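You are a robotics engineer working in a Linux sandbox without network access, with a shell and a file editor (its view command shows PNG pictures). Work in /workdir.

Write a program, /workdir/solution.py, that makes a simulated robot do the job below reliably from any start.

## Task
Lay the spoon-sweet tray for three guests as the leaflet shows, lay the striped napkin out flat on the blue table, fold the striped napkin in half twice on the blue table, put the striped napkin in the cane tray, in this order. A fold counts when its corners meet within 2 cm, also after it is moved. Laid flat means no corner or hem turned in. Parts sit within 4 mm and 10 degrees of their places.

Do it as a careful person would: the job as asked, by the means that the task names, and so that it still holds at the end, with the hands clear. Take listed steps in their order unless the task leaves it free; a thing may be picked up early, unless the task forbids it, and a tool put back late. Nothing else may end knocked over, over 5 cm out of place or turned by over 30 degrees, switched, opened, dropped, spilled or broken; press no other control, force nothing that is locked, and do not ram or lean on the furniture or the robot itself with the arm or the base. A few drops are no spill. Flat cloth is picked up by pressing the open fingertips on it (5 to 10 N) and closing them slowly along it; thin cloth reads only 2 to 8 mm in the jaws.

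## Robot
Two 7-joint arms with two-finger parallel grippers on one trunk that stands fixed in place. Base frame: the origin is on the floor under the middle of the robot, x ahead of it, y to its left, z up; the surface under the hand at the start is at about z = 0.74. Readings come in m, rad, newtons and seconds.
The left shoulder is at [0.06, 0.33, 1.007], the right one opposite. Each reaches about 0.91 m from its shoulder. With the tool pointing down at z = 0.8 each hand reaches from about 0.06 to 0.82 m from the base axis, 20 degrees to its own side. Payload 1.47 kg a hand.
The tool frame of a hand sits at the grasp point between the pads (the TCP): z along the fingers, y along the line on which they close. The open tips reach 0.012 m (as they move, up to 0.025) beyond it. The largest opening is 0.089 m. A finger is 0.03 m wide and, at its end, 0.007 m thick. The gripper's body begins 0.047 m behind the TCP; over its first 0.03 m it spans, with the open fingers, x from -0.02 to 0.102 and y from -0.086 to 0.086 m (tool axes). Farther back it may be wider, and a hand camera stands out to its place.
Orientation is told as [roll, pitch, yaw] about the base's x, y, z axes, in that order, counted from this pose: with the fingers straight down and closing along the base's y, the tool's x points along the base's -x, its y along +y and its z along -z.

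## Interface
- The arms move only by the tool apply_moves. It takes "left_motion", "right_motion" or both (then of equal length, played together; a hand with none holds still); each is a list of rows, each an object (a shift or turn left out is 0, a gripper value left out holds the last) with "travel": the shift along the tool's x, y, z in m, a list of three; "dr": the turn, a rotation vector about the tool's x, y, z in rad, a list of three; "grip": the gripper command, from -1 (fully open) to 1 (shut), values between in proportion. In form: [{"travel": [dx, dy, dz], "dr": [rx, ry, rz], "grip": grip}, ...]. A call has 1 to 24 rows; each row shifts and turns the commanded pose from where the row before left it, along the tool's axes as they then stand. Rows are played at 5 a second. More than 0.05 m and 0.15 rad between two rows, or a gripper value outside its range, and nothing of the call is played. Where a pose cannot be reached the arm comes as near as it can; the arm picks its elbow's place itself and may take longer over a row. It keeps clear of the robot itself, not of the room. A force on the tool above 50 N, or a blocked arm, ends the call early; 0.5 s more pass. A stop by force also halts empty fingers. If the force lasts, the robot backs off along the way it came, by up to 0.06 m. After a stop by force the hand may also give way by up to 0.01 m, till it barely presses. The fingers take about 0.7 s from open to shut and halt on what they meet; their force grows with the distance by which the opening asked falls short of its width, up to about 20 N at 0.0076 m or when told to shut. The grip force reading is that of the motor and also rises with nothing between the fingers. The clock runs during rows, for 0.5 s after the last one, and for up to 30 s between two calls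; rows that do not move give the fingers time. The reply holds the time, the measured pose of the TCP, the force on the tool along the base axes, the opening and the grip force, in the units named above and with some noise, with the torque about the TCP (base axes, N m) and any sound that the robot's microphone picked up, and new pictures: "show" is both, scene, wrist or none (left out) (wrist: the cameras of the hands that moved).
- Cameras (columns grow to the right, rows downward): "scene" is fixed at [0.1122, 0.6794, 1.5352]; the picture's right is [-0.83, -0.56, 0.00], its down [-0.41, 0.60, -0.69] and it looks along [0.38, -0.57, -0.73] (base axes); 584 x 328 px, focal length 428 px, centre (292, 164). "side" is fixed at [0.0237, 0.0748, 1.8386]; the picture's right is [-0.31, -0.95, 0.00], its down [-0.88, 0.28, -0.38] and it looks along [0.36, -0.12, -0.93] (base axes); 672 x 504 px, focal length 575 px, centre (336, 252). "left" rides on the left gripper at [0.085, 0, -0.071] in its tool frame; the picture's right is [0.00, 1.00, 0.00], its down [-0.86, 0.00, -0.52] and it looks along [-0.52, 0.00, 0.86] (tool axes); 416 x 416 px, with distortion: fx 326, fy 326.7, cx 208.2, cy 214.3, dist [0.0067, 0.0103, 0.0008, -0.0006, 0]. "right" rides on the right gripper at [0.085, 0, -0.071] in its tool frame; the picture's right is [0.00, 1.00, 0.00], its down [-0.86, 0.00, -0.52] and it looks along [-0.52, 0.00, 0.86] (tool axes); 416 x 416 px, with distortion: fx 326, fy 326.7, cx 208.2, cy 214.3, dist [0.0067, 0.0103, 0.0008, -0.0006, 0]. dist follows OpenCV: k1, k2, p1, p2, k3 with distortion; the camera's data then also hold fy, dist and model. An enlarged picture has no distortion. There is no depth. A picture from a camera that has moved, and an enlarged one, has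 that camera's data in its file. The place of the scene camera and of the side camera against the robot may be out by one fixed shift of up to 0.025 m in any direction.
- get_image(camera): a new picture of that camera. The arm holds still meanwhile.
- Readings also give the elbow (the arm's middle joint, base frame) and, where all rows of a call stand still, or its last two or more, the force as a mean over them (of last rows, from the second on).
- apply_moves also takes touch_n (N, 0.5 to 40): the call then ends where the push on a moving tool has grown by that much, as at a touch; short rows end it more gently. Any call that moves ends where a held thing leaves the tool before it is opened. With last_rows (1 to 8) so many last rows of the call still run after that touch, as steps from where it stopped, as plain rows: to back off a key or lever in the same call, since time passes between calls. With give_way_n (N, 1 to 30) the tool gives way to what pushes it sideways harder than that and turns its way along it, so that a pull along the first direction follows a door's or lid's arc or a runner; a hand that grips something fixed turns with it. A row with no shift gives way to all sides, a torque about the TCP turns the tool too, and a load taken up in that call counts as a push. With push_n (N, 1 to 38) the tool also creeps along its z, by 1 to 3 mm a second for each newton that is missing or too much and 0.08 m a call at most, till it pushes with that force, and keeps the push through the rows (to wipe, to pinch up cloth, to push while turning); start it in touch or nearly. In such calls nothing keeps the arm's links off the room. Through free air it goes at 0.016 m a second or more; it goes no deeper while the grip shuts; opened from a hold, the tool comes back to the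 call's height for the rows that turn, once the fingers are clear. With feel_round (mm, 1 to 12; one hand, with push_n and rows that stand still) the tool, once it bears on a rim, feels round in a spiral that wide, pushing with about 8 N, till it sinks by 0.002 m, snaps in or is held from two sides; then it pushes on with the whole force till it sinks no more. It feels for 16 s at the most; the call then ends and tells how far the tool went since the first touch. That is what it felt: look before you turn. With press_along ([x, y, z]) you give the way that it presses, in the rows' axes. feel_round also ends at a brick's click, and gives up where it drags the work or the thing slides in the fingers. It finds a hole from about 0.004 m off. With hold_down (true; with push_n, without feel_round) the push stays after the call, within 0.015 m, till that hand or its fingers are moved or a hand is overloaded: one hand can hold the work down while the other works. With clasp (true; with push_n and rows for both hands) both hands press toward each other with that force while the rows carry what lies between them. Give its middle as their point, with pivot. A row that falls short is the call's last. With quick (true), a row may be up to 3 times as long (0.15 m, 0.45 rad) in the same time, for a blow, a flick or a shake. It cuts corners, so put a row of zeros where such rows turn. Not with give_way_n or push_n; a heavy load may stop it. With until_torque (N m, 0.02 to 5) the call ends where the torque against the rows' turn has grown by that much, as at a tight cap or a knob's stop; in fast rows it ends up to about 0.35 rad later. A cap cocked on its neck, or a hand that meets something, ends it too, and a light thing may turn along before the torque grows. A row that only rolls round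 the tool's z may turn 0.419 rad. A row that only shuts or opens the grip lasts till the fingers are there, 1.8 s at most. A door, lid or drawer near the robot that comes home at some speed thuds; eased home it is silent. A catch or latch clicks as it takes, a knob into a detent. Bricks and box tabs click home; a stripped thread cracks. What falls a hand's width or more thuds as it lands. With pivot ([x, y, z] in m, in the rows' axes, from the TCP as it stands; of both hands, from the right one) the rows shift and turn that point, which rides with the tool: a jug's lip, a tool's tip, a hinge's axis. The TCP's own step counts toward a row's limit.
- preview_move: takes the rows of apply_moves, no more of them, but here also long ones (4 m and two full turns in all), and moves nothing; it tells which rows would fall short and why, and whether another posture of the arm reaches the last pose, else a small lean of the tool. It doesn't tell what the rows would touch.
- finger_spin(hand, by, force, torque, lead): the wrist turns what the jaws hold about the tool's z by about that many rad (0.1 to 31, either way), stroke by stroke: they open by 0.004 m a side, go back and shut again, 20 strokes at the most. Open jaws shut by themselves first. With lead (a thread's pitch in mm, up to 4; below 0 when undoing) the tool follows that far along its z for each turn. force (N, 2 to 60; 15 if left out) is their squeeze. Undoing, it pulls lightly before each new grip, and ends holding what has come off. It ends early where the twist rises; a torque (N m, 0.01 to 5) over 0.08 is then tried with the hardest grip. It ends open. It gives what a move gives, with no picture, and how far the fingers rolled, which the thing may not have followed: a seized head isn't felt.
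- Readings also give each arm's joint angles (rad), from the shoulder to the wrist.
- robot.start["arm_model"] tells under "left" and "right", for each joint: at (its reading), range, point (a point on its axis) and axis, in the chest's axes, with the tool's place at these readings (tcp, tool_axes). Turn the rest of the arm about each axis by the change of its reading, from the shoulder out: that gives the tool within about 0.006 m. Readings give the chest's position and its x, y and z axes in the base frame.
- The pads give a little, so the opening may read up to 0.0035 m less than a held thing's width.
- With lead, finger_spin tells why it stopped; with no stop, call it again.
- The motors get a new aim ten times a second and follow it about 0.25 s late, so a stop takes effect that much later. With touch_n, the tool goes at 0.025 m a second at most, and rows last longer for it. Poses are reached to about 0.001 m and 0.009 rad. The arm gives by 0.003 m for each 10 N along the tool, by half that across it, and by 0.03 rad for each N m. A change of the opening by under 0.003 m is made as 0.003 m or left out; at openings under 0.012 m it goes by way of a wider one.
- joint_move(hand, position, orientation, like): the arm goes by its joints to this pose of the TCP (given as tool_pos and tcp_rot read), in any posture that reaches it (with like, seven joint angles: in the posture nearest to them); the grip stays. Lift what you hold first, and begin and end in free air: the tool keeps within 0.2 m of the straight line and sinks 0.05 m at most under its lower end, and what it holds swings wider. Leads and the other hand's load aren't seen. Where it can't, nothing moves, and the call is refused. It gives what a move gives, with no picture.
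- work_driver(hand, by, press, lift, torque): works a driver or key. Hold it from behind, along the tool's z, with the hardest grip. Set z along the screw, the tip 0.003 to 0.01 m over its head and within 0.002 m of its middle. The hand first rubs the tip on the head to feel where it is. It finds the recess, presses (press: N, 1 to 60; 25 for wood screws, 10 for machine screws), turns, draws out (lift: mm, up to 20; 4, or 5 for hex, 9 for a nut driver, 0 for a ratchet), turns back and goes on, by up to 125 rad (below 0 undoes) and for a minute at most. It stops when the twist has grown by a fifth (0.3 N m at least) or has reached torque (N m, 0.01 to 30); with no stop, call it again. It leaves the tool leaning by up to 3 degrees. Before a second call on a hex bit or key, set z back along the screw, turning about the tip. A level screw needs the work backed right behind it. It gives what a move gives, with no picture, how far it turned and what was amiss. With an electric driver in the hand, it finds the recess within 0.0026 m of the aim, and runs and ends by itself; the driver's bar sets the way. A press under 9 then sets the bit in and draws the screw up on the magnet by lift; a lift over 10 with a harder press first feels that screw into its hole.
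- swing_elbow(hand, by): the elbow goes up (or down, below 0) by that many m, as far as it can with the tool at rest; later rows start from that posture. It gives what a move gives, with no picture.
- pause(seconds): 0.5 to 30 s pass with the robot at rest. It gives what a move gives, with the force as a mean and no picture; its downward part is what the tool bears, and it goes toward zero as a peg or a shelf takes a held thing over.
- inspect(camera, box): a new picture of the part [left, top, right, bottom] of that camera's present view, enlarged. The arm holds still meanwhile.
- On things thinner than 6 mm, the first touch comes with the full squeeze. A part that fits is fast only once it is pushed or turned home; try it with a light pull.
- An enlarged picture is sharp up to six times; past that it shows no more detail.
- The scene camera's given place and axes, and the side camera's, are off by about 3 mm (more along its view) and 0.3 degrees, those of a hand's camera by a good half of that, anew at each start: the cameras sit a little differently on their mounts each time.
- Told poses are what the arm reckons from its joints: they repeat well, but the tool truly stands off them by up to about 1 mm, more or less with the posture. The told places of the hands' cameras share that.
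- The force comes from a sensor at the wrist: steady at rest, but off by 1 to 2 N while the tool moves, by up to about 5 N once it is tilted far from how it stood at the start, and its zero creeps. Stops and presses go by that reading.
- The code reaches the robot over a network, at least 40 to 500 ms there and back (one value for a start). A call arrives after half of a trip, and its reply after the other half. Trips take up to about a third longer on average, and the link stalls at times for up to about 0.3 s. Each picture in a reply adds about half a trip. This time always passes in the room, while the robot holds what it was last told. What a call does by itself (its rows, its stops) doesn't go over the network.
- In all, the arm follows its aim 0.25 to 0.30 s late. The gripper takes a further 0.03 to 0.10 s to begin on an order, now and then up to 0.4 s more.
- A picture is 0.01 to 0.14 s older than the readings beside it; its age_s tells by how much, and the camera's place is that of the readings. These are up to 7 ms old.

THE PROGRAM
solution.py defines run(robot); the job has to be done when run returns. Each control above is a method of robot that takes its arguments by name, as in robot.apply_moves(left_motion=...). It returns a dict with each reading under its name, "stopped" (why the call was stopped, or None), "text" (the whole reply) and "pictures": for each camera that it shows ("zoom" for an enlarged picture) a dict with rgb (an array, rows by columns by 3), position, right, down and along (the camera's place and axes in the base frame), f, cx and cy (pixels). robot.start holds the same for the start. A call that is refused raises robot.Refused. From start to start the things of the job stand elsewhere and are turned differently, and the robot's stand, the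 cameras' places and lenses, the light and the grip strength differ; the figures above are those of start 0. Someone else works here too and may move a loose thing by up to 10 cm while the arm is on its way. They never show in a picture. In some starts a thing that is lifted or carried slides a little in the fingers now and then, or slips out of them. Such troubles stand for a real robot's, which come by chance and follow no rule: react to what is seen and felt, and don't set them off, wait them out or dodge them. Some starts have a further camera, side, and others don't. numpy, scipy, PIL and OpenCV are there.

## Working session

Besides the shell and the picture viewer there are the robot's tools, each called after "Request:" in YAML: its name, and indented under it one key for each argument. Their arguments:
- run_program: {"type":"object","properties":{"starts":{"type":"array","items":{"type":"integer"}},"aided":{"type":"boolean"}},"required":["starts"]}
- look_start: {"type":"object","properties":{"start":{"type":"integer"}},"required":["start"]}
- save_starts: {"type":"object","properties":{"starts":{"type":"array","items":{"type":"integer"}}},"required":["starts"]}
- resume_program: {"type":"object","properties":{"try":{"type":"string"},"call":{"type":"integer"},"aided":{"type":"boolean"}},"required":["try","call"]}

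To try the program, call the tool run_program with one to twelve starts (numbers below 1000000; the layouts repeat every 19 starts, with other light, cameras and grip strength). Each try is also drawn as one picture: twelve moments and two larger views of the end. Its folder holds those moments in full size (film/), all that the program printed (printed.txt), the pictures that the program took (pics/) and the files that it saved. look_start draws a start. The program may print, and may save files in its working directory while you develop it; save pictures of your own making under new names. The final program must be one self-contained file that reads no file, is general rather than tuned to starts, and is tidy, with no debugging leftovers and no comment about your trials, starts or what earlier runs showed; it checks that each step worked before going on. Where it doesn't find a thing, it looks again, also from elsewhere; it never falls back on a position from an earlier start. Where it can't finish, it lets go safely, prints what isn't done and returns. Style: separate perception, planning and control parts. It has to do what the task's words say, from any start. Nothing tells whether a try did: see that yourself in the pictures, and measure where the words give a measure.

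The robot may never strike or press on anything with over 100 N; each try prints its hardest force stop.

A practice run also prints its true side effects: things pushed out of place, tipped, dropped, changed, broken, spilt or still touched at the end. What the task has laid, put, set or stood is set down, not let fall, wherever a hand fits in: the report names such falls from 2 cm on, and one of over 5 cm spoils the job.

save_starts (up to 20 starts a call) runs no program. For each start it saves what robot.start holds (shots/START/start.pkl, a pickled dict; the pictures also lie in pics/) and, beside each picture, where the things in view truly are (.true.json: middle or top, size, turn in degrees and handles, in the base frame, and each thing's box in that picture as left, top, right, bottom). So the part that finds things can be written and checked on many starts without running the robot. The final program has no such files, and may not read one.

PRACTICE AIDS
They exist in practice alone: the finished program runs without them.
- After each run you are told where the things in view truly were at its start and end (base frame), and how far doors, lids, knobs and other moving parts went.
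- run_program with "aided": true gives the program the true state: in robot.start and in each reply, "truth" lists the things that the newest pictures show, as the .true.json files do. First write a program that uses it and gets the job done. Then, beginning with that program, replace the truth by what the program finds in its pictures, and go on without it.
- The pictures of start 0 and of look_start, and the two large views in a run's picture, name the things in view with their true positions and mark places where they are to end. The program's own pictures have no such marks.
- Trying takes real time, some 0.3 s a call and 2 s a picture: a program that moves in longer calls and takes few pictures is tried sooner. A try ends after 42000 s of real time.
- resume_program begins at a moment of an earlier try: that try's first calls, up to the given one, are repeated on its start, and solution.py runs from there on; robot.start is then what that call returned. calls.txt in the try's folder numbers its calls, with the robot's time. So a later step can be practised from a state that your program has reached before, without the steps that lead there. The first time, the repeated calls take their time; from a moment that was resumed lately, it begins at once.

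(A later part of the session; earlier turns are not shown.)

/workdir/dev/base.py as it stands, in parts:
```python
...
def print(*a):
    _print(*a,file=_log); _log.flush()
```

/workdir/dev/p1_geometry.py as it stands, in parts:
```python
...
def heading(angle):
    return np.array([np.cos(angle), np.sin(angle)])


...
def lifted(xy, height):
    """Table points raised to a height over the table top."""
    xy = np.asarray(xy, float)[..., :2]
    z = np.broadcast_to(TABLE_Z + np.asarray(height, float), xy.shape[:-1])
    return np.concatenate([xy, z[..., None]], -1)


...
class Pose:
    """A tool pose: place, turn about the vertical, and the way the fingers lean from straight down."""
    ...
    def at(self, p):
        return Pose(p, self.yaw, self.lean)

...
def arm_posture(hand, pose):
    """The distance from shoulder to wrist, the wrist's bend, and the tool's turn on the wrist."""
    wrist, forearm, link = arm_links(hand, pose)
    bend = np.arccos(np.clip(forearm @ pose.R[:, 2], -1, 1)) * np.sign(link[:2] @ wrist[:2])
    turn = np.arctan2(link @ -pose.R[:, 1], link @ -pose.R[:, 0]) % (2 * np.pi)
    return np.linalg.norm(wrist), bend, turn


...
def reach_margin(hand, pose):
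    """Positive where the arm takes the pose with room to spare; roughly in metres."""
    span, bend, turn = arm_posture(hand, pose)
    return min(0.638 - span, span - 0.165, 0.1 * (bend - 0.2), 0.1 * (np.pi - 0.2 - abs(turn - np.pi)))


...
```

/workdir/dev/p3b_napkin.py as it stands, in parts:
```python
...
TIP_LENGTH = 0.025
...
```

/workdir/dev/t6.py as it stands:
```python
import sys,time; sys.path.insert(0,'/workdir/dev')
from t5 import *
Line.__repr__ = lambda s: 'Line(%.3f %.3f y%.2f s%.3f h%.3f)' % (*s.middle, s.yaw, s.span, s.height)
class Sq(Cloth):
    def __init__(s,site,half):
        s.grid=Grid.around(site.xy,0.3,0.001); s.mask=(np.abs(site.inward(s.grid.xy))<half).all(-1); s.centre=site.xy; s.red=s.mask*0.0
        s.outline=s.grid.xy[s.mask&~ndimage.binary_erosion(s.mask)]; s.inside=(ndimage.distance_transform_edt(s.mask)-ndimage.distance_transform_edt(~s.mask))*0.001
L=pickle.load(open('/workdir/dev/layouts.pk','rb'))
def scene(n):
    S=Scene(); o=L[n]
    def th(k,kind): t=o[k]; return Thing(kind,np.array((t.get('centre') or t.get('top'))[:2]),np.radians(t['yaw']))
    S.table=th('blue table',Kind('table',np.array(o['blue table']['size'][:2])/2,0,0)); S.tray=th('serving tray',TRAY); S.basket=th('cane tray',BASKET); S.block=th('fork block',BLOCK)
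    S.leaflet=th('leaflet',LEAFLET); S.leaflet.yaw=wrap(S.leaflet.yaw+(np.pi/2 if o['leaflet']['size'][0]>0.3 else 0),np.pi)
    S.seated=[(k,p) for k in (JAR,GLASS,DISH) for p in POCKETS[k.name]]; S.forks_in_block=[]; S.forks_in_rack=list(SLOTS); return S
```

View /workdir/v/a.png

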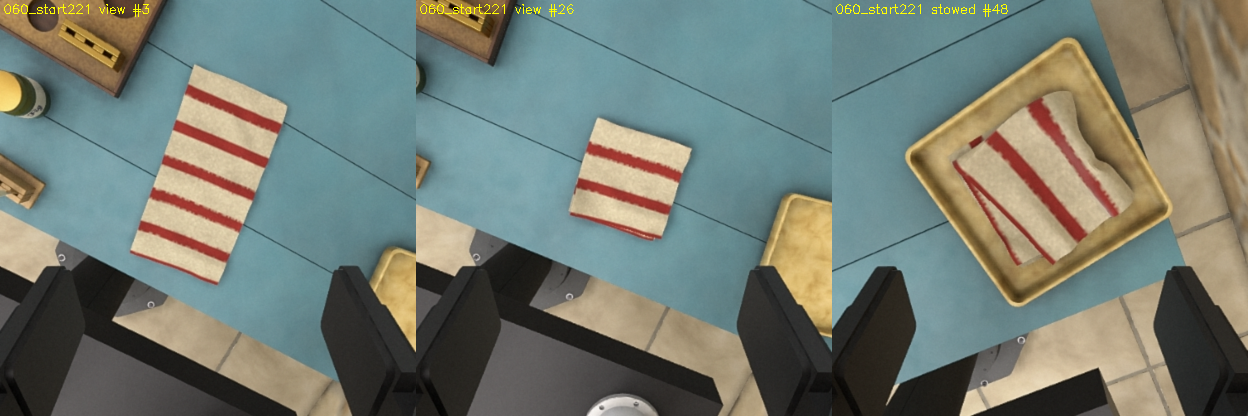

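```bash
cd /workdir/dev
cat > t50.py <<'E'
from t6 import *
for edge in (0.19,0.24,0.34):
  for lam in (0.6,0.8):
    print('edge',edge,'lean',lam,'  phi -0.3 0 0.3 0.6 0.9')
    for y in (0.0,-0.06,-0.12,-0.18,-0.24,-0.3,-0.4):
        out=[]
        for phi in (-0.3,0,0.3,0.6,0.9):
            R=[]
            for t in (np.pi/2,-np.pi/2):
                p=Pose([0,0,0],phi+t,lam*heading(phi)); p=p.at(lifted((edge-0.01,y),0.0)-TIP_LENGTH*p.R[:,2]); s,b,tw=arm_posture('right',p)
                R.append((reach_margin('right',p),s,b,tw-np.pi))
            m=max(R); out.append('%4.0f (s%.2f b%5.2f t%4.1f)'%(1000*m[0],*m[1:]))
        print('%5.2f'%y,*out)
E
OMP_NUM_THREADS=1 python3 t50.py
```

```text
edge 0.19 lean 0.6   phi -0.3 0 0.3 0.6 0.9
 0.00   60 (s0.32 b 0.80 t-1.0)   47 (s0.29 b 0.67 t 2.2)   34 (s0.26 b 0.54 t 2.2)  -61 (s0.25 b-0.41 t-1.0)  -49 (s0.25 b-0.29 t 2.0)
-0.06   56 (s0.26 b 0.76 t-1.1)   45 (s0.23 b 0.65 t 2.1)   33 (s0.21 b 0.53 t 2.1)  -60 (s0.20 b-0.40 t-1.0)  -49 (s0.20 b-0.29 t 1.9)
-0.12   42 (s0.21 b 0.73 t-1.1)    9 (s0.17 b 0.63 t 2.1)  -19 (s0.15 b 0.50 t-1.0)  -55 (s0.14 b-0.35 t-1.1)  -46 (s0.15 b-0.26 t 1.8)
-0.18  -19 (s0.15 b 0.73 t-1.1)  -58 (s0.11 b 0.64 t 2.2) -103 (s0.06 b 0.45 t-0.5)  -82 (s0.08 b-0.14 t-1.0)  -64 (s0.10 b-0.14 t 1.8)
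-0.24  -89 (s0.08 b 0.86 t 2.3) -101 (s0.06 b 0.74 t 2.8)  -44 (s0.12 b 0.32 t 0.9)  -97 (s0.07 b 0.44 t-0.2)  -47 (s0.12 b 0.31 t 2.3)
-0.30  -89 (s0.08 b 0.76 t-0.6)  -53 (s0.11 b 0.30 t 1.8)  -64 (s0.10 b 0.52 t 1.3)  -42 (s0.12 b 0.28 t 1.7)  -90 (s0.07 b 0.81 t 0.6)
-0.40  -49 (s0.12 b 0.21 t-1.3)  -90 (s0.07 b 0.66 t 0.4) -113 (s0.05 b 1.36 t-2.6)  -68 (s0.10 b 0.86 t-2.1)  -32 (s0.13 b 0.85 t 1.2)
edge 0.19 lean 0.8   phi -0.3 0 0.3 0.6 0.9
 0.00   80 (s0.35 b 1.00 t-1.1)   68 (s0.30 b 0.88 t 2.0)   57 (s0.26 b 0.77 t 2.0)  -87 (s0.23 b-0.67 t-1.3)  -80 (s0.22 b-0.60 t 1.8)
-0.06   75 (s0.29 b 0.95 t-1.2)   66 (s0.25 b 0.86 t 1.9)   43 (s0.21 b 0.77 t 1.9)  -89 (s0.18 b-0.69 t-1.3)  -82 (s0.16 b-0.62 t 1.7)
-0.12   70 (s0.24 b 0.92 t-1.3)   28 (s0.19 b 0.85 t 1.8)  -13 (s0.15 b 0.78 t 1.8)  -89 (s0.12 b-0.69 t-1.3)  -78 (s0.10 b-0.58 t 1.7)
-0.18   14 (s0.18 b 0.90 t-1.3)  -29 (s0.14 b 0.85 t 1.8)  -76 (s0.09 b 0.79 t 1.9) -114 (s0.05 b 0.38 t 2.8)  -98 (s0.07 b-0.64 t 1.2)
-0.24  -44 (s0.12 b 0.90 t 1.8)  -91 (s0.07 b 0.94 t 1.9) -120 (s0.04 b 1.08 t 2.5) -134 (s0.03 b 0.75 t 2.3) -122 (s0.04 b 1.01 t 0.6)
-0.30 -104 (s0.06 b 1.15 t 1.9) -110 (s0.05 b 1.26 t 2.2) -116 (s0.05 b 1.34 t 0.9) -114 (s0.05 b 1.44 t-2.2)  -89 (s0.08 b 1.02 t 1.3)
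-0.40 -106 (s0.06 b 0.99 t-2.2) -112 (s0.05 b 1.38 t 1.0)  -64 (s0.10 b 0.93 t-1.8)  -24 (s0.14 b 0.92 t-1.8)   12 (s0.18 b 0.95 t 1.4)
edge 0.24 lean 0.6   phi -0.3 0 0.3 0.6 0.9
 0.00   55 (s0.32 b 0.75 t-0.9)   42 (s0.29 b 0.62 t 2.2)   28 (s0.27 b 0.48 t 2.2)  -54 (s0.27 b-0.34 t-1.0)  -43 (s0.28 b-0.23 t 1.9)
-0.06   51 (s0.27 b 0.71 t-1.0)   38 (s0.24 b 0.58 t 2.2)  -66 (s0.22 b-0.46 t-1.0)  -53 (s0.22 b-0.33 t-1.1)  -46 (s0.23 b-0.26 t 1.7)
-0.12   47 (s0.21 b 0.67 t-1.0)   20 (s0.19 b 0.55 t 2.1)  -62 (s0.17 b-0.42 t-1.0)  -50 (s0.18 b-0.30 t-1.2)  -46 (s0.18 b-0.26 t 1.6)
-0.18   -9 (s0.16 b 0.63 t 2.1)  -38 (s0.13 b 0.50 t 2.2)  -53 (s0.12 b-0.33 t-1.0)  -44 (s0.13 b-0.24 t-1.4)  -45 (s0.13 b-0.25 t 1.3)
-0.24  -74 (s0.09 b 0.59 t 2.3) -110 (s0.06 b 0.29 t 0.1)  -79 (s0.09 b-0.16 t-1.9)  -75 (s0.09 b-0.24 t-1.0) -104 (s0.06 b-0.13 t 0.4)
-0.30  -87 (s0.08 b 0.27 t-2.2)  -78 (s0.09 b 0.24 t 2.7)  -88 (s0.08 b 0.03 t 0.0)  -67 (s0.10 b 0.31 t-0.7) -113 (s0.05 b 0.98 t 0.4)
-0.40  -81 (s0.08 b-0.29 t 2.3)  -87 (s0.08 b-0.28 t 2.8) -103 (s0.06 b 0.62 t-2.6)  -53 (s0.11 b 0.69 t 1.0)  -14 (s0.15 b 0.76 t 1.1)
edge 0.24 lean 0.8   phi -0.3 0 0.3 0.6 0.9
 0.00   75 (s0.34 b 0.95 t-1.1)   62 (s0.30 b 0.82 t 2.0)   52 (s0.27 b 0.72 t-1.2)  -82 (s0.24 b-0.62 t-1.3)  -76 (s0.23 b-0.56 t 1.7)
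-0.06   71 (s0.29 b 0.91 t-1.2)   61 (s0.25 b 0.81 t 1.9)  -92 (s0.21 b-0.72 t 1.9)  -84 (s0.19 b-0.64 t-1.4)  -80 (s0.18 b-0.60 t 1.6)
-0.12   67 (s0.23 b 0.87 t 1.9)   28 (s0.19 b 0.79 t 1.9)  -92 (s0.16 b-0.72 t 1.8)  -84 (s0.14 b-0.64 t-1.4)  -80 (s0.13 b-0.60 t 1.6)
-0.18   13 (s0.18 b 0.85 t 1.8)  -30 (s0.14 b 0.78 t 1.8)  -87 (s0.10 b-0.67 t 1.8)  -78 (s0.09 b-0.54 t 1.7)  -78 (s0.09 b-0.55 t 1.4)
-0.24  -45 (s0.12 b 0.83 t 1.8)  -93 (s0.07 b 0.73 t 2.0) -109 (s0.06 b-0.34 t-0.7) -109 (s0.06 b-0.27 t-2.3) -103 (s0.06 b 0.66 t 1.0)
-0.30 -117 (s0.05 b 0.93 t 2.4) -129 (s0.04 b-0.33 t 1.5) -126 (s0.04 b-0.39 t 2.2) -117 (s0.05 b 0.82 t-1.6)  -68 (s0.10 b 0.86 t 1.3)
-0.40 -107 (s0.06 b-0.66 t 1.9) -102 (s0.06 b 0.69 t 0.9)  -67 (s0.10 b 0.83 t-1.9)  -20 (s0.14 b 0.87 t-1.8)   21 (s0.19 b 0.92 t 1.3)
edge 0.34 lean 0.6   phi -0.3 0 0.3 0.6 0.9
 0.00   47 (s0.35 b 0.67 t-0.8)   31 (s0.33 b 0.51 t 2.3)  -56 (s0.32 b-0.36 t-0.8)  -42 (s0.33 b-0.22 t-1.0)  -35 (s0.34 b-0.15 t 1.5)
-0.06   41 (s0.30 b 0.61 t-0.9)   27 (s0.28 b 0.47 t 2.3)  -53 (s0.28 b-0.33 t-1.0)  -42 (s0.29 b-0.22 t-1.2)  -41 (s0.29 b-0.21 t 1.4)
-0.12   36 (s0.26 b 0.56 t-0.9)  -63 (s0.24 b-0.43 t 2.2)  -50 (s0.24 b-0.30 t-1.1)  -44 (s0.25 b-0.24 t-1.5)  -47 (s0.25 b-0.27 t 1.2)
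-0.18   30 (s0.22 b 0.50 t-1.0)  -57 (s0.21 b-0.37 t 2.1)  -48 (s0.22 b-0.28 t-1.3)  -46 (s0.22 b-0.26 t-1.7)  -53 (s0.21 b-0.33 t 1.1)
-0.24  -63 (s0.19 b-0.43 t 2.1)  -51 (s0.19 b-0.31 t 2.0)  -46 (s0.19 b-0.26 t-1.5)  -50 (s0.19 b-0.30 t-1.9)  -61 (s0.19 b-0.41 t 1.0)
-0.30  -54 (s0.17 b-0.34 t 2.0)  -47 (s0.18 b-0.27 t 1.7)  -48 (s0.18 b-0.28 t-1.8)  -57 (s0.17 b-0.37 t-2.1)   15 (s0.18 b 0.51 t 1.0)
-0.40  -46 (s0.19 b-0.26 t 1.6)  -49 (s0.19 b-0.29 t 1.2)  -60 (s0.18 b-0.40 t-2.1)   26 (s0.19 b 0.53 t 1.0)   45 (s0.22 b 0.65 t 1.0)
edge 0.34 lean 0.8   phi -0.3 0 0.3 0.6 0.9
 0.00   66 (s0.36 b 0.86 t-1.0)   53 (s0.32 b 0.73 t 2.1)  -81 (s0.30 b-0.61 t-1.2)  -72 (s0.29 b-0.52 t-1.3)  -69 (s0.29 b-0.49 t 1.6)
-0.06   62 (s0.31 b 0.82 t-1.1)   51 (s0.27 b 0.71 t 2.0)  -81 (s0.25 b-0.61 t-1.3)  -75 (s0.24 b-0.55 t-1.4)  -74 (s0.24 b-0.54 t 1.5)
-0.12   58 (s0.26 b 0.78 t 2.0)  -89 (s0.23 b-0.69 t 1.9)  -82 (s0.21 b-0.62 t 1.8)  -78 (s0.20 b-0.58 t-1.5)  -79 (s0.20 b-0.59 t 1.4)
-0.18   49 (s0.21 b 0.75 t-1.3)  -87 (s0.19 b-0.67 t 1.8)  -81 (s0.17 b-0.61 t 1.7)  -80 (s0.17 b-0.60 t-1.6)  -85 (s0.18 b-0.65 t 1.4)
-0.24  -92 (s0.17 b-0.72 t 1.8)  -84 (s0.15 b-0.64 t 1.7)  -80 (s0.14 b-0.60 t 1.6)  -83 (s0.15 b-0.63 t-1.7)  -90 (s0.17 b-0.70 t 1.3)
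-0.30  -87 (s0.14 b-0.67 t 1.8)  -81 (s0.13 b-0.61 t 1.6)  -82 (s0.13 b-0.62 t 1.5)  -89 (s0.15 b-0.69 t-1.8)   16 (s0.18 b 0.77 t 1.3)
-0.40  -80 (s0.14 b-0.60 t 1.6)  -83 (s0.14 b-0.63 t 1.4)  -90 (s0.16 b-0.70 t-1.8)   30 (s0.19 b 0.78 t 1.3)   66 (s0.24 b 0.86 t 1.2)
```

```bash
cd /workdir; ls dev; wc -l dev/p*.py
```

```text
_var.py
base.py
build.py
cam.py
cl.py
cs.sh
debug.py
e1.py
ed.py
flat.pk
layouts.pk
lib.py
m1.py
m2.py
m3.py
m4.py
m5.py
m6.py
m7.py
m8.py
maps.py
mk.sh
mock.py
mont.py
moves.py
n1.py
n2.py
n3.py
old
ortho.py
p1_geometry.py
p2_perception.py
p2b_napkin.py
p3_planning.py
p3b_napkin.py
p4_control.py
p5_tray.py
p6_napkin.py
p9_run.py
pk.py
raw.py
snaps.py
state_157.pk
state_220.pk
state_221.pk
sum.sh
t1.py
t10.py
t11.py
t12.py
t13.py
t14.py
t15.py
t16.py
t17.py
t18.py
t19.py
t2.py
t20.py
t21.py
t22.py
t22b.py
t23.py
t24.py
t25.py
t26.py
t27.py
t28.py
t29.py
t3.py
t30.py
t31.py
t32.py
t33.py
t34.py
t35.py
t36.py
t37.py
t38.py
t39.py
t4.py
t40.py
t41.py
t42.py
t43.py
t44.py
t45.py
t46.py
t47.py
t48.py
t49.py
t5.py
t50.py
t51.py
t52.py
t6.py
t7.py
t8.py
t9.py
tickets
x_measure.py
x_survey.py
xa.py
xb.py
xc.py
xd.py
xe.py
xf.py
xg.py
xh.py
xj.py
xl.py
xlib.py
xlib2.py
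xr.py
xs.py
xw.py
   167 dev/p1_geometry.py
   435 dev/p2_perception.py
   154 dev/p2b_napkin.py
   154 dev/p3_planning.py
   464 dev/p3b_napkin.py
   209 dev/p4_control.py
   217 dev/p5_tray.py
   345 dev/p6_napkin.py
    12 dev/p9_run.py
     7 dev/pk.py
  2164 total
```

```bash
cd /workdir/dev; cat p6_napkin.py
```

```text
OPT = dict(edge=True, rounds=22, run=0.02, dip=0.008, wipe=5, gap=0.0016, again=False, press=6, pace=0.08, extra=0.016, prop=0.045, clamp=0.026)


class NapkinFolder:
    """Spreads the napkin, folds it twice and lays it in the cane tray."""

    def __init__(self, bench):
        self.bench, self.arms, self.scene = bench, bench.arms, bench.scene
        self.site = self.pivot = self.basket_home = self.doubted = None
        self.shunned, self.wiped, self.spines = [], [], []
        self.last_share, self.may_turn, self.stalls, self.nearly_flat, self.vain_wipes = None, True, 0, 0, 0

    def tidy_away(self):
        self.make_room()
        try:
            self.fold_and_stow()
        finally:
            persist("the cane tray is not back in its place", self.slide_basket, self.basket_home)

    def fold_and_stow(self):
        """Goes on from each shape that looks right, and back to spreading from any other."""
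        folds = 0
        for _ in range(OPT['rounds']):
            cloth = self.view()
            try:
                if not cloth.lies_folded(folds, 0.002 * (folds == 0 and self.nearly_flat > 12)):
                    folds = 0
                    self.flatten(cloth)
                elif folds < 2:
                    self.fold(cloth, folds)
                    folds += 1
                elif OPT['again']:
                    folds = self.nearly_flat = 0
                    self.stow(cloth)
                    note('ALL DONE')
                    self.fetch(stripes_in(self.find_basket(), self.scene))
                else:
                    return self.stow(cloth)
            except Setback as setback:
                note('SETBACK', setback)
                continue
        raise Trouble("the napkin is not " + ("laid flat and folded", "folded twice", "in the cane tray")[folds])

    def make_room(self):
        """Chooses where the napkin is to lie, and slides the cane tray away from there for the time being."""
        bench, scene = self.bench, self.scene
        bench.take_turn("right")
        bench.calibrate("right", scene.basket)
        others = [solid for solid in scene.solids() if solid is not scene.basket]
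        self.site, self.basket_home = plan_site(scene.table, others), scene.basket.xy.copy()
        note('SITE', self.site.xy, self.site.yaw)
        self.pivot = plan_pivot(self.site, others)
        aside = scene.basket.xy + plan_shift(scene.basket, self.site, self.pivot, scene.table, others)
        persist("the cane tray is in the napkin's way", self.slide_basket, aside)

    def find_basket(self):
        bench, scene = self.bench, self.scene
        bench.take_turn("right")
        bench.travel("right", overview_pose("right", scene.basket.xy, 0.33), MAX_OPENING)
        view = bench.look("right")
        if not scene.refresh(view, scene.basket):
            bench.survey()
            raise Setback("the cane tray is not where it was")
        return view

    def slide_basket(self, goal):
        arms, bench, basket = self.arms, self.bench, self.scene.basket
        for _ in range(3):
            self.find_basket()
            basket = self.scene.basket
            shift = goal - basket.xy
            if np.linalg.norm(shift) < 0.012:
                return
            grasp = rim_grasp(basket, shift, [solid for solid in self.scene.solids() if solid is not basket])
            bench.travel("right", grasp.at_height(0.08), 0.022)
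            arms.go("right", grasp.at_height(0.055))
            if arms.go("right", grasp, touch_n=5) == "done":
                arms.set_opening(["right"], 0.0, rows=4)
                note('RIM', arms.opening("right"), shift)
                if arms.opening("right") > 0.003:
                    arms.go("right", arms.pose("right").moved(shift), speed=0.1)
                    basket.xy = basket.xy + arms.pose("right").xy - grasp.xy
                arms.set_opening(["right"], 0.016)
            arms.go("right", arms.pose("right").at_height(0.09))
        raise Setback("it does not follow the hand")

    def view(self):
        """Looks down on the napkin, from other places again until all of it is in the picture."""
        bench, scene = self.bench, self.scene
        for turn in (0.0, 0.0, 0.7, -0.7, 0.0):
            bench.take_turn("right")
            bench.travel("right", overview_pose("right", scene.napkin, 0.46, turn), MAX_OPENING)
            self.arms.unwind("right")
            cloth = Cloth([bench.look("right")], Grid.around(scene.napkin, 0.3, 0.001), scene)
            if cloth.found:
                scene.napkin = cloth.centre
            else:
                bench.survey()
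            if cloth.whole:
                note('CLOTH', cloth, self.arms.robot.n)
                return cloth
        raise Trouble("the napkin is not to be seen in full")

    def touch_down(self, hand):
        """Lowers the fingertips until they touch close over the table."""
        for _ in range(3):
            self.arms.go(hand, self.arms.pose(hand).at_height(0.015), speed=0.02, touch_n=2)
            if self.arms.pose(hand).height < TIP_LENGTH + 0.007:
                break

    def work_jaws(self, shifts, opening, push, rows):
        """Opens or shuts jaws that press on the table, while the hands shift over it."""
        arms = self.arms
        for hand in shifts:
            self.touch_down(hand)
        ramps = {hand: np.linspace(grip_command(arms.opening(hand)), grip_command(opening), rows + 1)[1:] for hand in shifts}
        steps = {hand: [*(shift @ arms.pose(hand).R[:2, :2] / rows).tolist(), 0.0] for hand, shift in shifts.items()}
        arms.play({hand: [STILL] * int(push / 5 + 1) + [{"grip": float(grip), "travel": steps[hand]} for grip in ramp]
                   for hand, ramp in ramps.items()}, push_n=push)

    def come_over(self, cloth, poses, opening):
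        """Brings the hands close over poses on the cloth, if it still lies as it was seen."""
        hands = sorted(poses, reverse=True)
        for hand in hands:
            self.bench.travel(hand, poses[hand].at_height(0.13 if reach_margin(hand, poses[hand]) > 0.02 else 0.075), opening)
        if cloth and not cloth.same_as(self.doubted) and not cloth.agrees_with(self.bench.look(hands[0]), self.scene):
            self.doubted = cloth
            raise Setback("it was moved")
        self.doubted = None
        self.arms.follow({hand: [poses[hand].at_height(0.042)] for hand in hands}, speed=0.12)

    def pinch_up(self, cloth, carry, thickness=0.0006):
        """Pinches the cloth where a carry begins."""
        arms, hands, style = self.arms, list(carry.pinches), next(iter(carry.pinches.values())).style
        self.come_over(cloth, {hand: carry.start_pose(hand) for hand in hands}, style.opening)
        self.work_jaws({hand: pinch.shift for hand, pinch in carry.pinches.items()}, 0.0, style.push, round(style.opening / 0.005))
        if arms.readings["stopped"]:
            arms.set_opening(hands, 0.0, rows=3, push_n=style.push)
        note('PINCH', *['%s%.1f' % (hand[0], 1000 * arms.opening(hand)) for hand in hands], carry.margin, style)
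        if min(arms.opening(hand) for hand in hands) < thickness:
            self.undo_pinches(carry)
            raise Setback("the jaws missed it")

    def undo_pinches(self, carry, wider=0.0):
        """Opens the jaws on the table, so that the cloth between the fingers lies flat again."""
        opening = next(iter(carry.pinches.values())).style.opening
        shifts = {hand: -turn2(self.arms.pose(hand).yaw - carry.start_pose(hand).yaw) @ pinch.shift * (1 + wider / opening)
                  for hand, pinch in carry.pinches.items()}
        self.work_jaws(shifts, opening + wider, 3, 7)
        self.rise(shifts)

    def rise(self, hands):
        self.arms.follow({hand: [self.arms.pose(hand).moved(up=0.07)] for hand in hands}, speed=0.15)

    def trace(self, carry, lines, speed=0.15):
        """Takes the hands along lines, also on from where a call ended early."""
        ways = carry.poses(lines)
        lead = next(iter(ways))
        while ways[lead]:
            outcome = self.arms.follow(ways, speed)
            if outcome in ("done", "blocked"):
                break
            note('TRACE', outcome)
            nearest = np.argmin([dist(pose.p, self.arms.pose(lead).p) for pose in ways[lead]])
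            ways = {hand: way[max(nearest, 1):] for hand, way in ways.items()}

    def stretch(self, carry):
        """Draws the hands apart until the hem between them is taut, and gives the span at which it just is not."""
        arms = self.arms
        arms.follow(carry.poses(carry.down[:1]), speed=0.012, touch_n=2)
        tips = [arms.pose(hand).p + TIP_LENGTH * arms.pose(hand).R[:, 2] for hand in HANDS]
        taut = (arms.force("right") - arms.force("left")) @ unit(tips[0] - tips[1]) / 2
        note('SPAN', carry.up[-1].span, dist(*tips), taut)
        return dist(*tips) - 0.003 - 0.001 * np.clip(taut, 0, 10)

    def flatten(self, cloth):
        """Wipes over a flaw in a napkin that is nearly flat, for as long as that helps. A flaw that outlasts
        wiping and spreading is tucked under, so the napkin is turned over. Any other napkin is spread."""
        flaw, solids = cloth.flaw(), self.scene.solids()
        if cloth.share > 0.94 and cloth.has_size(0, slack=0.012) and DEEPEST_FLAWS[0] <= flaw.depth < 0.04:
            self.nearly_flat += 1
            wipe = plan_wipe(flaw, solids)
            if wipe.margin > 0 and all(dist(flaw.xy, old.xy) > 0.04 or flaw.depth < old.depth - 0.0025 for old in self.wiped):
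                return self.wipe(cloth, flaw, wipe)
            self.vain_wipes += 1
            flip = self.vain_wipes > (flaw.depth < 0.011) and plan_flip(cloth, flaw, self.site, solids)
            if flip and flip.margin > -0.002:
                return self.flip(cloth, flip)
        self.spread(cloth)

    def flip(self, cloth, carry):
        """Lays the napkin with its free hem upside down, for the next spreading to take it by that hem."""
        note('FLIP', carry.down[-1], carry.margin)
        self.pinch_up(cloth, carry)
        self.trace(carry, carry.up + carry.down)
        self.undo_pinches(carry)
        self.scene.napkin, self.shunned, self.wiped = self.site.xy, [carry.down[2].end(hand) for hand in HANDS], []
        self.last_share, self.vain_wipes, self.may_turn = 0.4, 0, False

    def wipe(self, cloth, flaw, wipe):
        arms, hand = self.arms, wipe.hand
        note('WIPE', hand, flaw, wipe.margin)
        self.bench.take_turn(hand)
        self.come_over(cloth, {hand: wipe.poses[0]}, WIPE_OPENINGS[0])
        self.touch_down(hand)
        rows = [dict(row_between(a, b), grip=grip_command(opening))
                for a, b, opening in zip(wipe.poses, wipe.poses[1:], WIPE_OPENINGS[1:])]
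        arms.play({hand: [STILL] * 4 + rows}, push_n=OPT['wipe'])
        self.rise([hand])
        self.wiped.append(flaw)

    def iron(self, cloth):
        """Wipes outward over the open corners of a fold, which tend to curl up as they land."""
        for corner in cloth.open_corners(self.spines):
            wipe = plan_wipe(corner, self.scene.solids())
            if wipe.margin > 0:
                self.wipe(cloth, corner, wipe)
        self.wiped = []

    def turn(self, cloth, angle):
        """Turns the napkin on the table, and gives the way it lies then."""
        arms, stroke = self.arms, plan_turning(cloth.centre, angle, self.site, self.pivot, self.scene.solids())
        note('TURN', stroke.hand, angle, stroke.margin)
        if stroke.margin < 0:
            return cloth
        self.bench.take_turn(stroke.hand)
        self.come_over(cloth, {stroke.hand: stroke.poses[0]}, PRESS_OPENING)
        self.touch_down(stroke.hand)
        arms.play({stroke.hand: [STILL] * 3}, push_n=OPT['press'])
        height = arms.pose(stroke.hand).height
        arms.go(stroke.hand, *(pose.at_height(height) for pose in stroke.poses[1:]), speed=OPT['pace'], push_n=OPT['press'])
        self.rise([stroke.hand])
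        self.shunned = [self.site.xy + turn2(angle) @ (spot - cloth.centre) for spot in self.shunned]
        self.scene.napkin = self.site.xy
        return self.view()

    def spread(self, cloth):
        """Lays the napkin out by two of its tips, or else by one. Where that brings no gain, the pinch is varied."""
        first = self.last_share is None
        self.shunned, self.wiped = self.shunned + [flaw.xy for flaw in self.wiped[-1:]], []
        self.stalls = 0 if first or cloth.share > min(self.last_share + 0.06, 0.85) else self.stalls + 1
        self.last_share = cloth.share
        style, carry = OTHER_STYLES[(self.stalls - 1) % len(OTHER_STYLES)] if self.stalls else PLAIN, None
        if not first and self.stalls % 4 != 3:
            carry, turn = choose_spreading(cloth, self.shunned, style, self.site, self.scene.table, self.scene.solids())
            turning = turn and (not carry or self.may_turn and cloth.share < 0.94)
            self.may_turn = not turning
            if turning:
                cloth = self.turn(cloth, turn)
                carry, _ = choose_spreading(cloth, self.shunned, style, self.site, self.scene.table, self.scene.solids())
        if carry:
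            self.pinch_up(cloth, carry)
            self.shunned = [carry.down[-1].end(hand) for hand in HANDS]
            self.trace(carry, carry.up, 0.18)
            span = self.stretch(carry)
            self.trace(carry, [replace(line, span=span) for line in carry.down])
        else:
            tip = max(cloth.tips(), key=lambda tip: min(tip.turn, 1.0) + 2 * tip.likeness * (not first) - 8 * dist(tip.xy, (0.2, 0.0)))
            carry = plan_tug(cloth, tip, style, 0.3 if self.stalls > 1 or cloth.share < 0.3 else 0.0, self.site, self.scene.solids())
            note('TUG', tip, carry.down[0], carry.margin)
            self.pinch_up(cloth, carry)
            self.shunned = []
            self.trace(carry, carry.up + carry.down, 0.15)
        self.undo_pinches(carry, OPT['extra'])
        self.scene.napkin = self.site.xy

    def fold(self, cloth, folds):
        carry = plan_fold(cloth, folds, self.site, self.scene.table, self.scene.solids())
        if not carry or carry.margin < -0.008:
            self.spread(cloth)
            raise Setback("it lies out of reach")
        note('FOLD', carry.up[0], carry.down[-1], carry.margin)
        self.spines = self.spines[:folds]
        (self.crease if folds else self.pinch_up)(cloth, carry)
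        self.trace(carry, carry.up + carry.down, 0.12)
        self.release(carry)

    def crease(self, cloth, carry):
        """A pinch on the table is sure of both layers only at the first fold's spine. So one hand lifts a ridge
        there, and the other one clamps that ridge at the open side."""
        arms = self.arms
        loose, bound = sorted(HANDS, key=lambda hand: carry.pinches[hand].xy @ heading(self.spines[0]))
        prop, clamp = plan_ridge(carry, bound, loose)
        self.bench.take_turn(bound)
        self.pinch_up(cloth, replace(carry, pinches={bound: carry.pinches[bound]}), 0.0012)
        arms.go(bound, prop, speed=0.05)
        self.bench.travel(loose, clamp.at_height(0.125), CLAMP_OPENING)
        arms.go(loose, clamp, speed=0.08)
        arms.set_opening([loose], 0.0, rows=8)
        note('PINCH', *['%s%.1f' % (h[0], 1000 * arms.opening(h)) for h in HANDS], carry.margin, FOLD_STYLES[1], 'CLAMP', loose)
        if min(map(arms.opening, HANDS)) < 0.0012:
            arms.set_opening([loose], CLAMP_OPENING)
            self.rise([loose])
            arms.go(bound, carry.start_pose(bound).moved(up=0.006), speed=0.05)
            self.undo_pinches(replace(carry, pinches={bound: carry.pinches[bound]}))
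            raise Setback("the jaws missed it")
        span = dist(*(pose.p + 0.012 * pose.R[:, 2] for pose in map(arms.pose, HANDS)))
        carry.up, carry.down = ([replace(line, span=span) for line in lines] for lines in (carry.up, carry.down))

    def release(self, carry):
        """Draws the leaning fingers off the spine of a fold."""
        arms = self.arms
        arms.set_opening(HANDS, 0.012 + max(map(arms.opening, HANDS)), rows=3)
        arms.follow({hand: [pose.at(pose.p - 0.035 * pose.R[:, 2]), pose.at(pose.p - 0.05 * pose.R[:, 2] + 0.06 * UP)]
                     for hand, pose in zip(HANDS, map(arms.pose, HANDS))}, speed=0.1)
        arms.set_opening(HANDS, 0.04)
        self.spines = [spine + carry.down[-1].yaw - carry.up[0].yaw for spine in self.spines]
        self.spines.append(carry.down[-1].yaw)
        self.scene.napkin = carry.down[-1].middle - 0.05 * heading(self.spines[-1])
        self.shunned, self.wiped, self.last_share, self.vain_wipes = [], [], 1.0, 0

    def stow(self, cloth):
        scene = self.scene

        def planned():
            return plan_stowing(cloth, self.spines[-1], scene.basket, [solid for solid in scene.solids() if solid is not scene.basket])

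        self.find_basket()
        carry = planned()
        note('STOW', carry.down[-1], carry.margin)
        self.pinch_up(cloth, carry, 0.003)
        self.trace(carry, carry.up, 0.1)
        before = scene.basket.xy
        hanging = Thing(Kind("napkin", (0.03, 0.07), 0.0, 0.1), carry.up[-1].middle, carry.up[-1].yaw, 0.04)
        scene.refresh(self.bench.look("right"), scene.basket, [hanging], least_shift=0.012)
        if dist(before, scene.basket.xy) > 0:
            carry = planned()
            self.trace(carry, carry.up[-1:], 0.1)
        self.trace(carry, carry.down, 0.1)
        self.undo_pinches(carry, -0.016)
        stripes = stripes_in(self.find_basket(), scene)
        note('SNAP stowed', self.arms.robot.n, stripes and (stripes.kind.half, scene.basket.inward(stripes.xy)))
        if not lies_stowed(stripes, scene.basket):
            self.fetch(stripes)
            raise Setback("it does not lie folded in the cane tray")

    def fetch(self, stripes):
        """Takes the napkin back to its site, if it lies on the cane tray."""
        if stripes:
            carry = plan_fetching(stripes, self.scene.basket, self.site, self.scene.solids())
            self.pinch_up(None, carry)
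            self.trace(carry, carry.up + carry.down)
            self.undo_pinches(carry)
```

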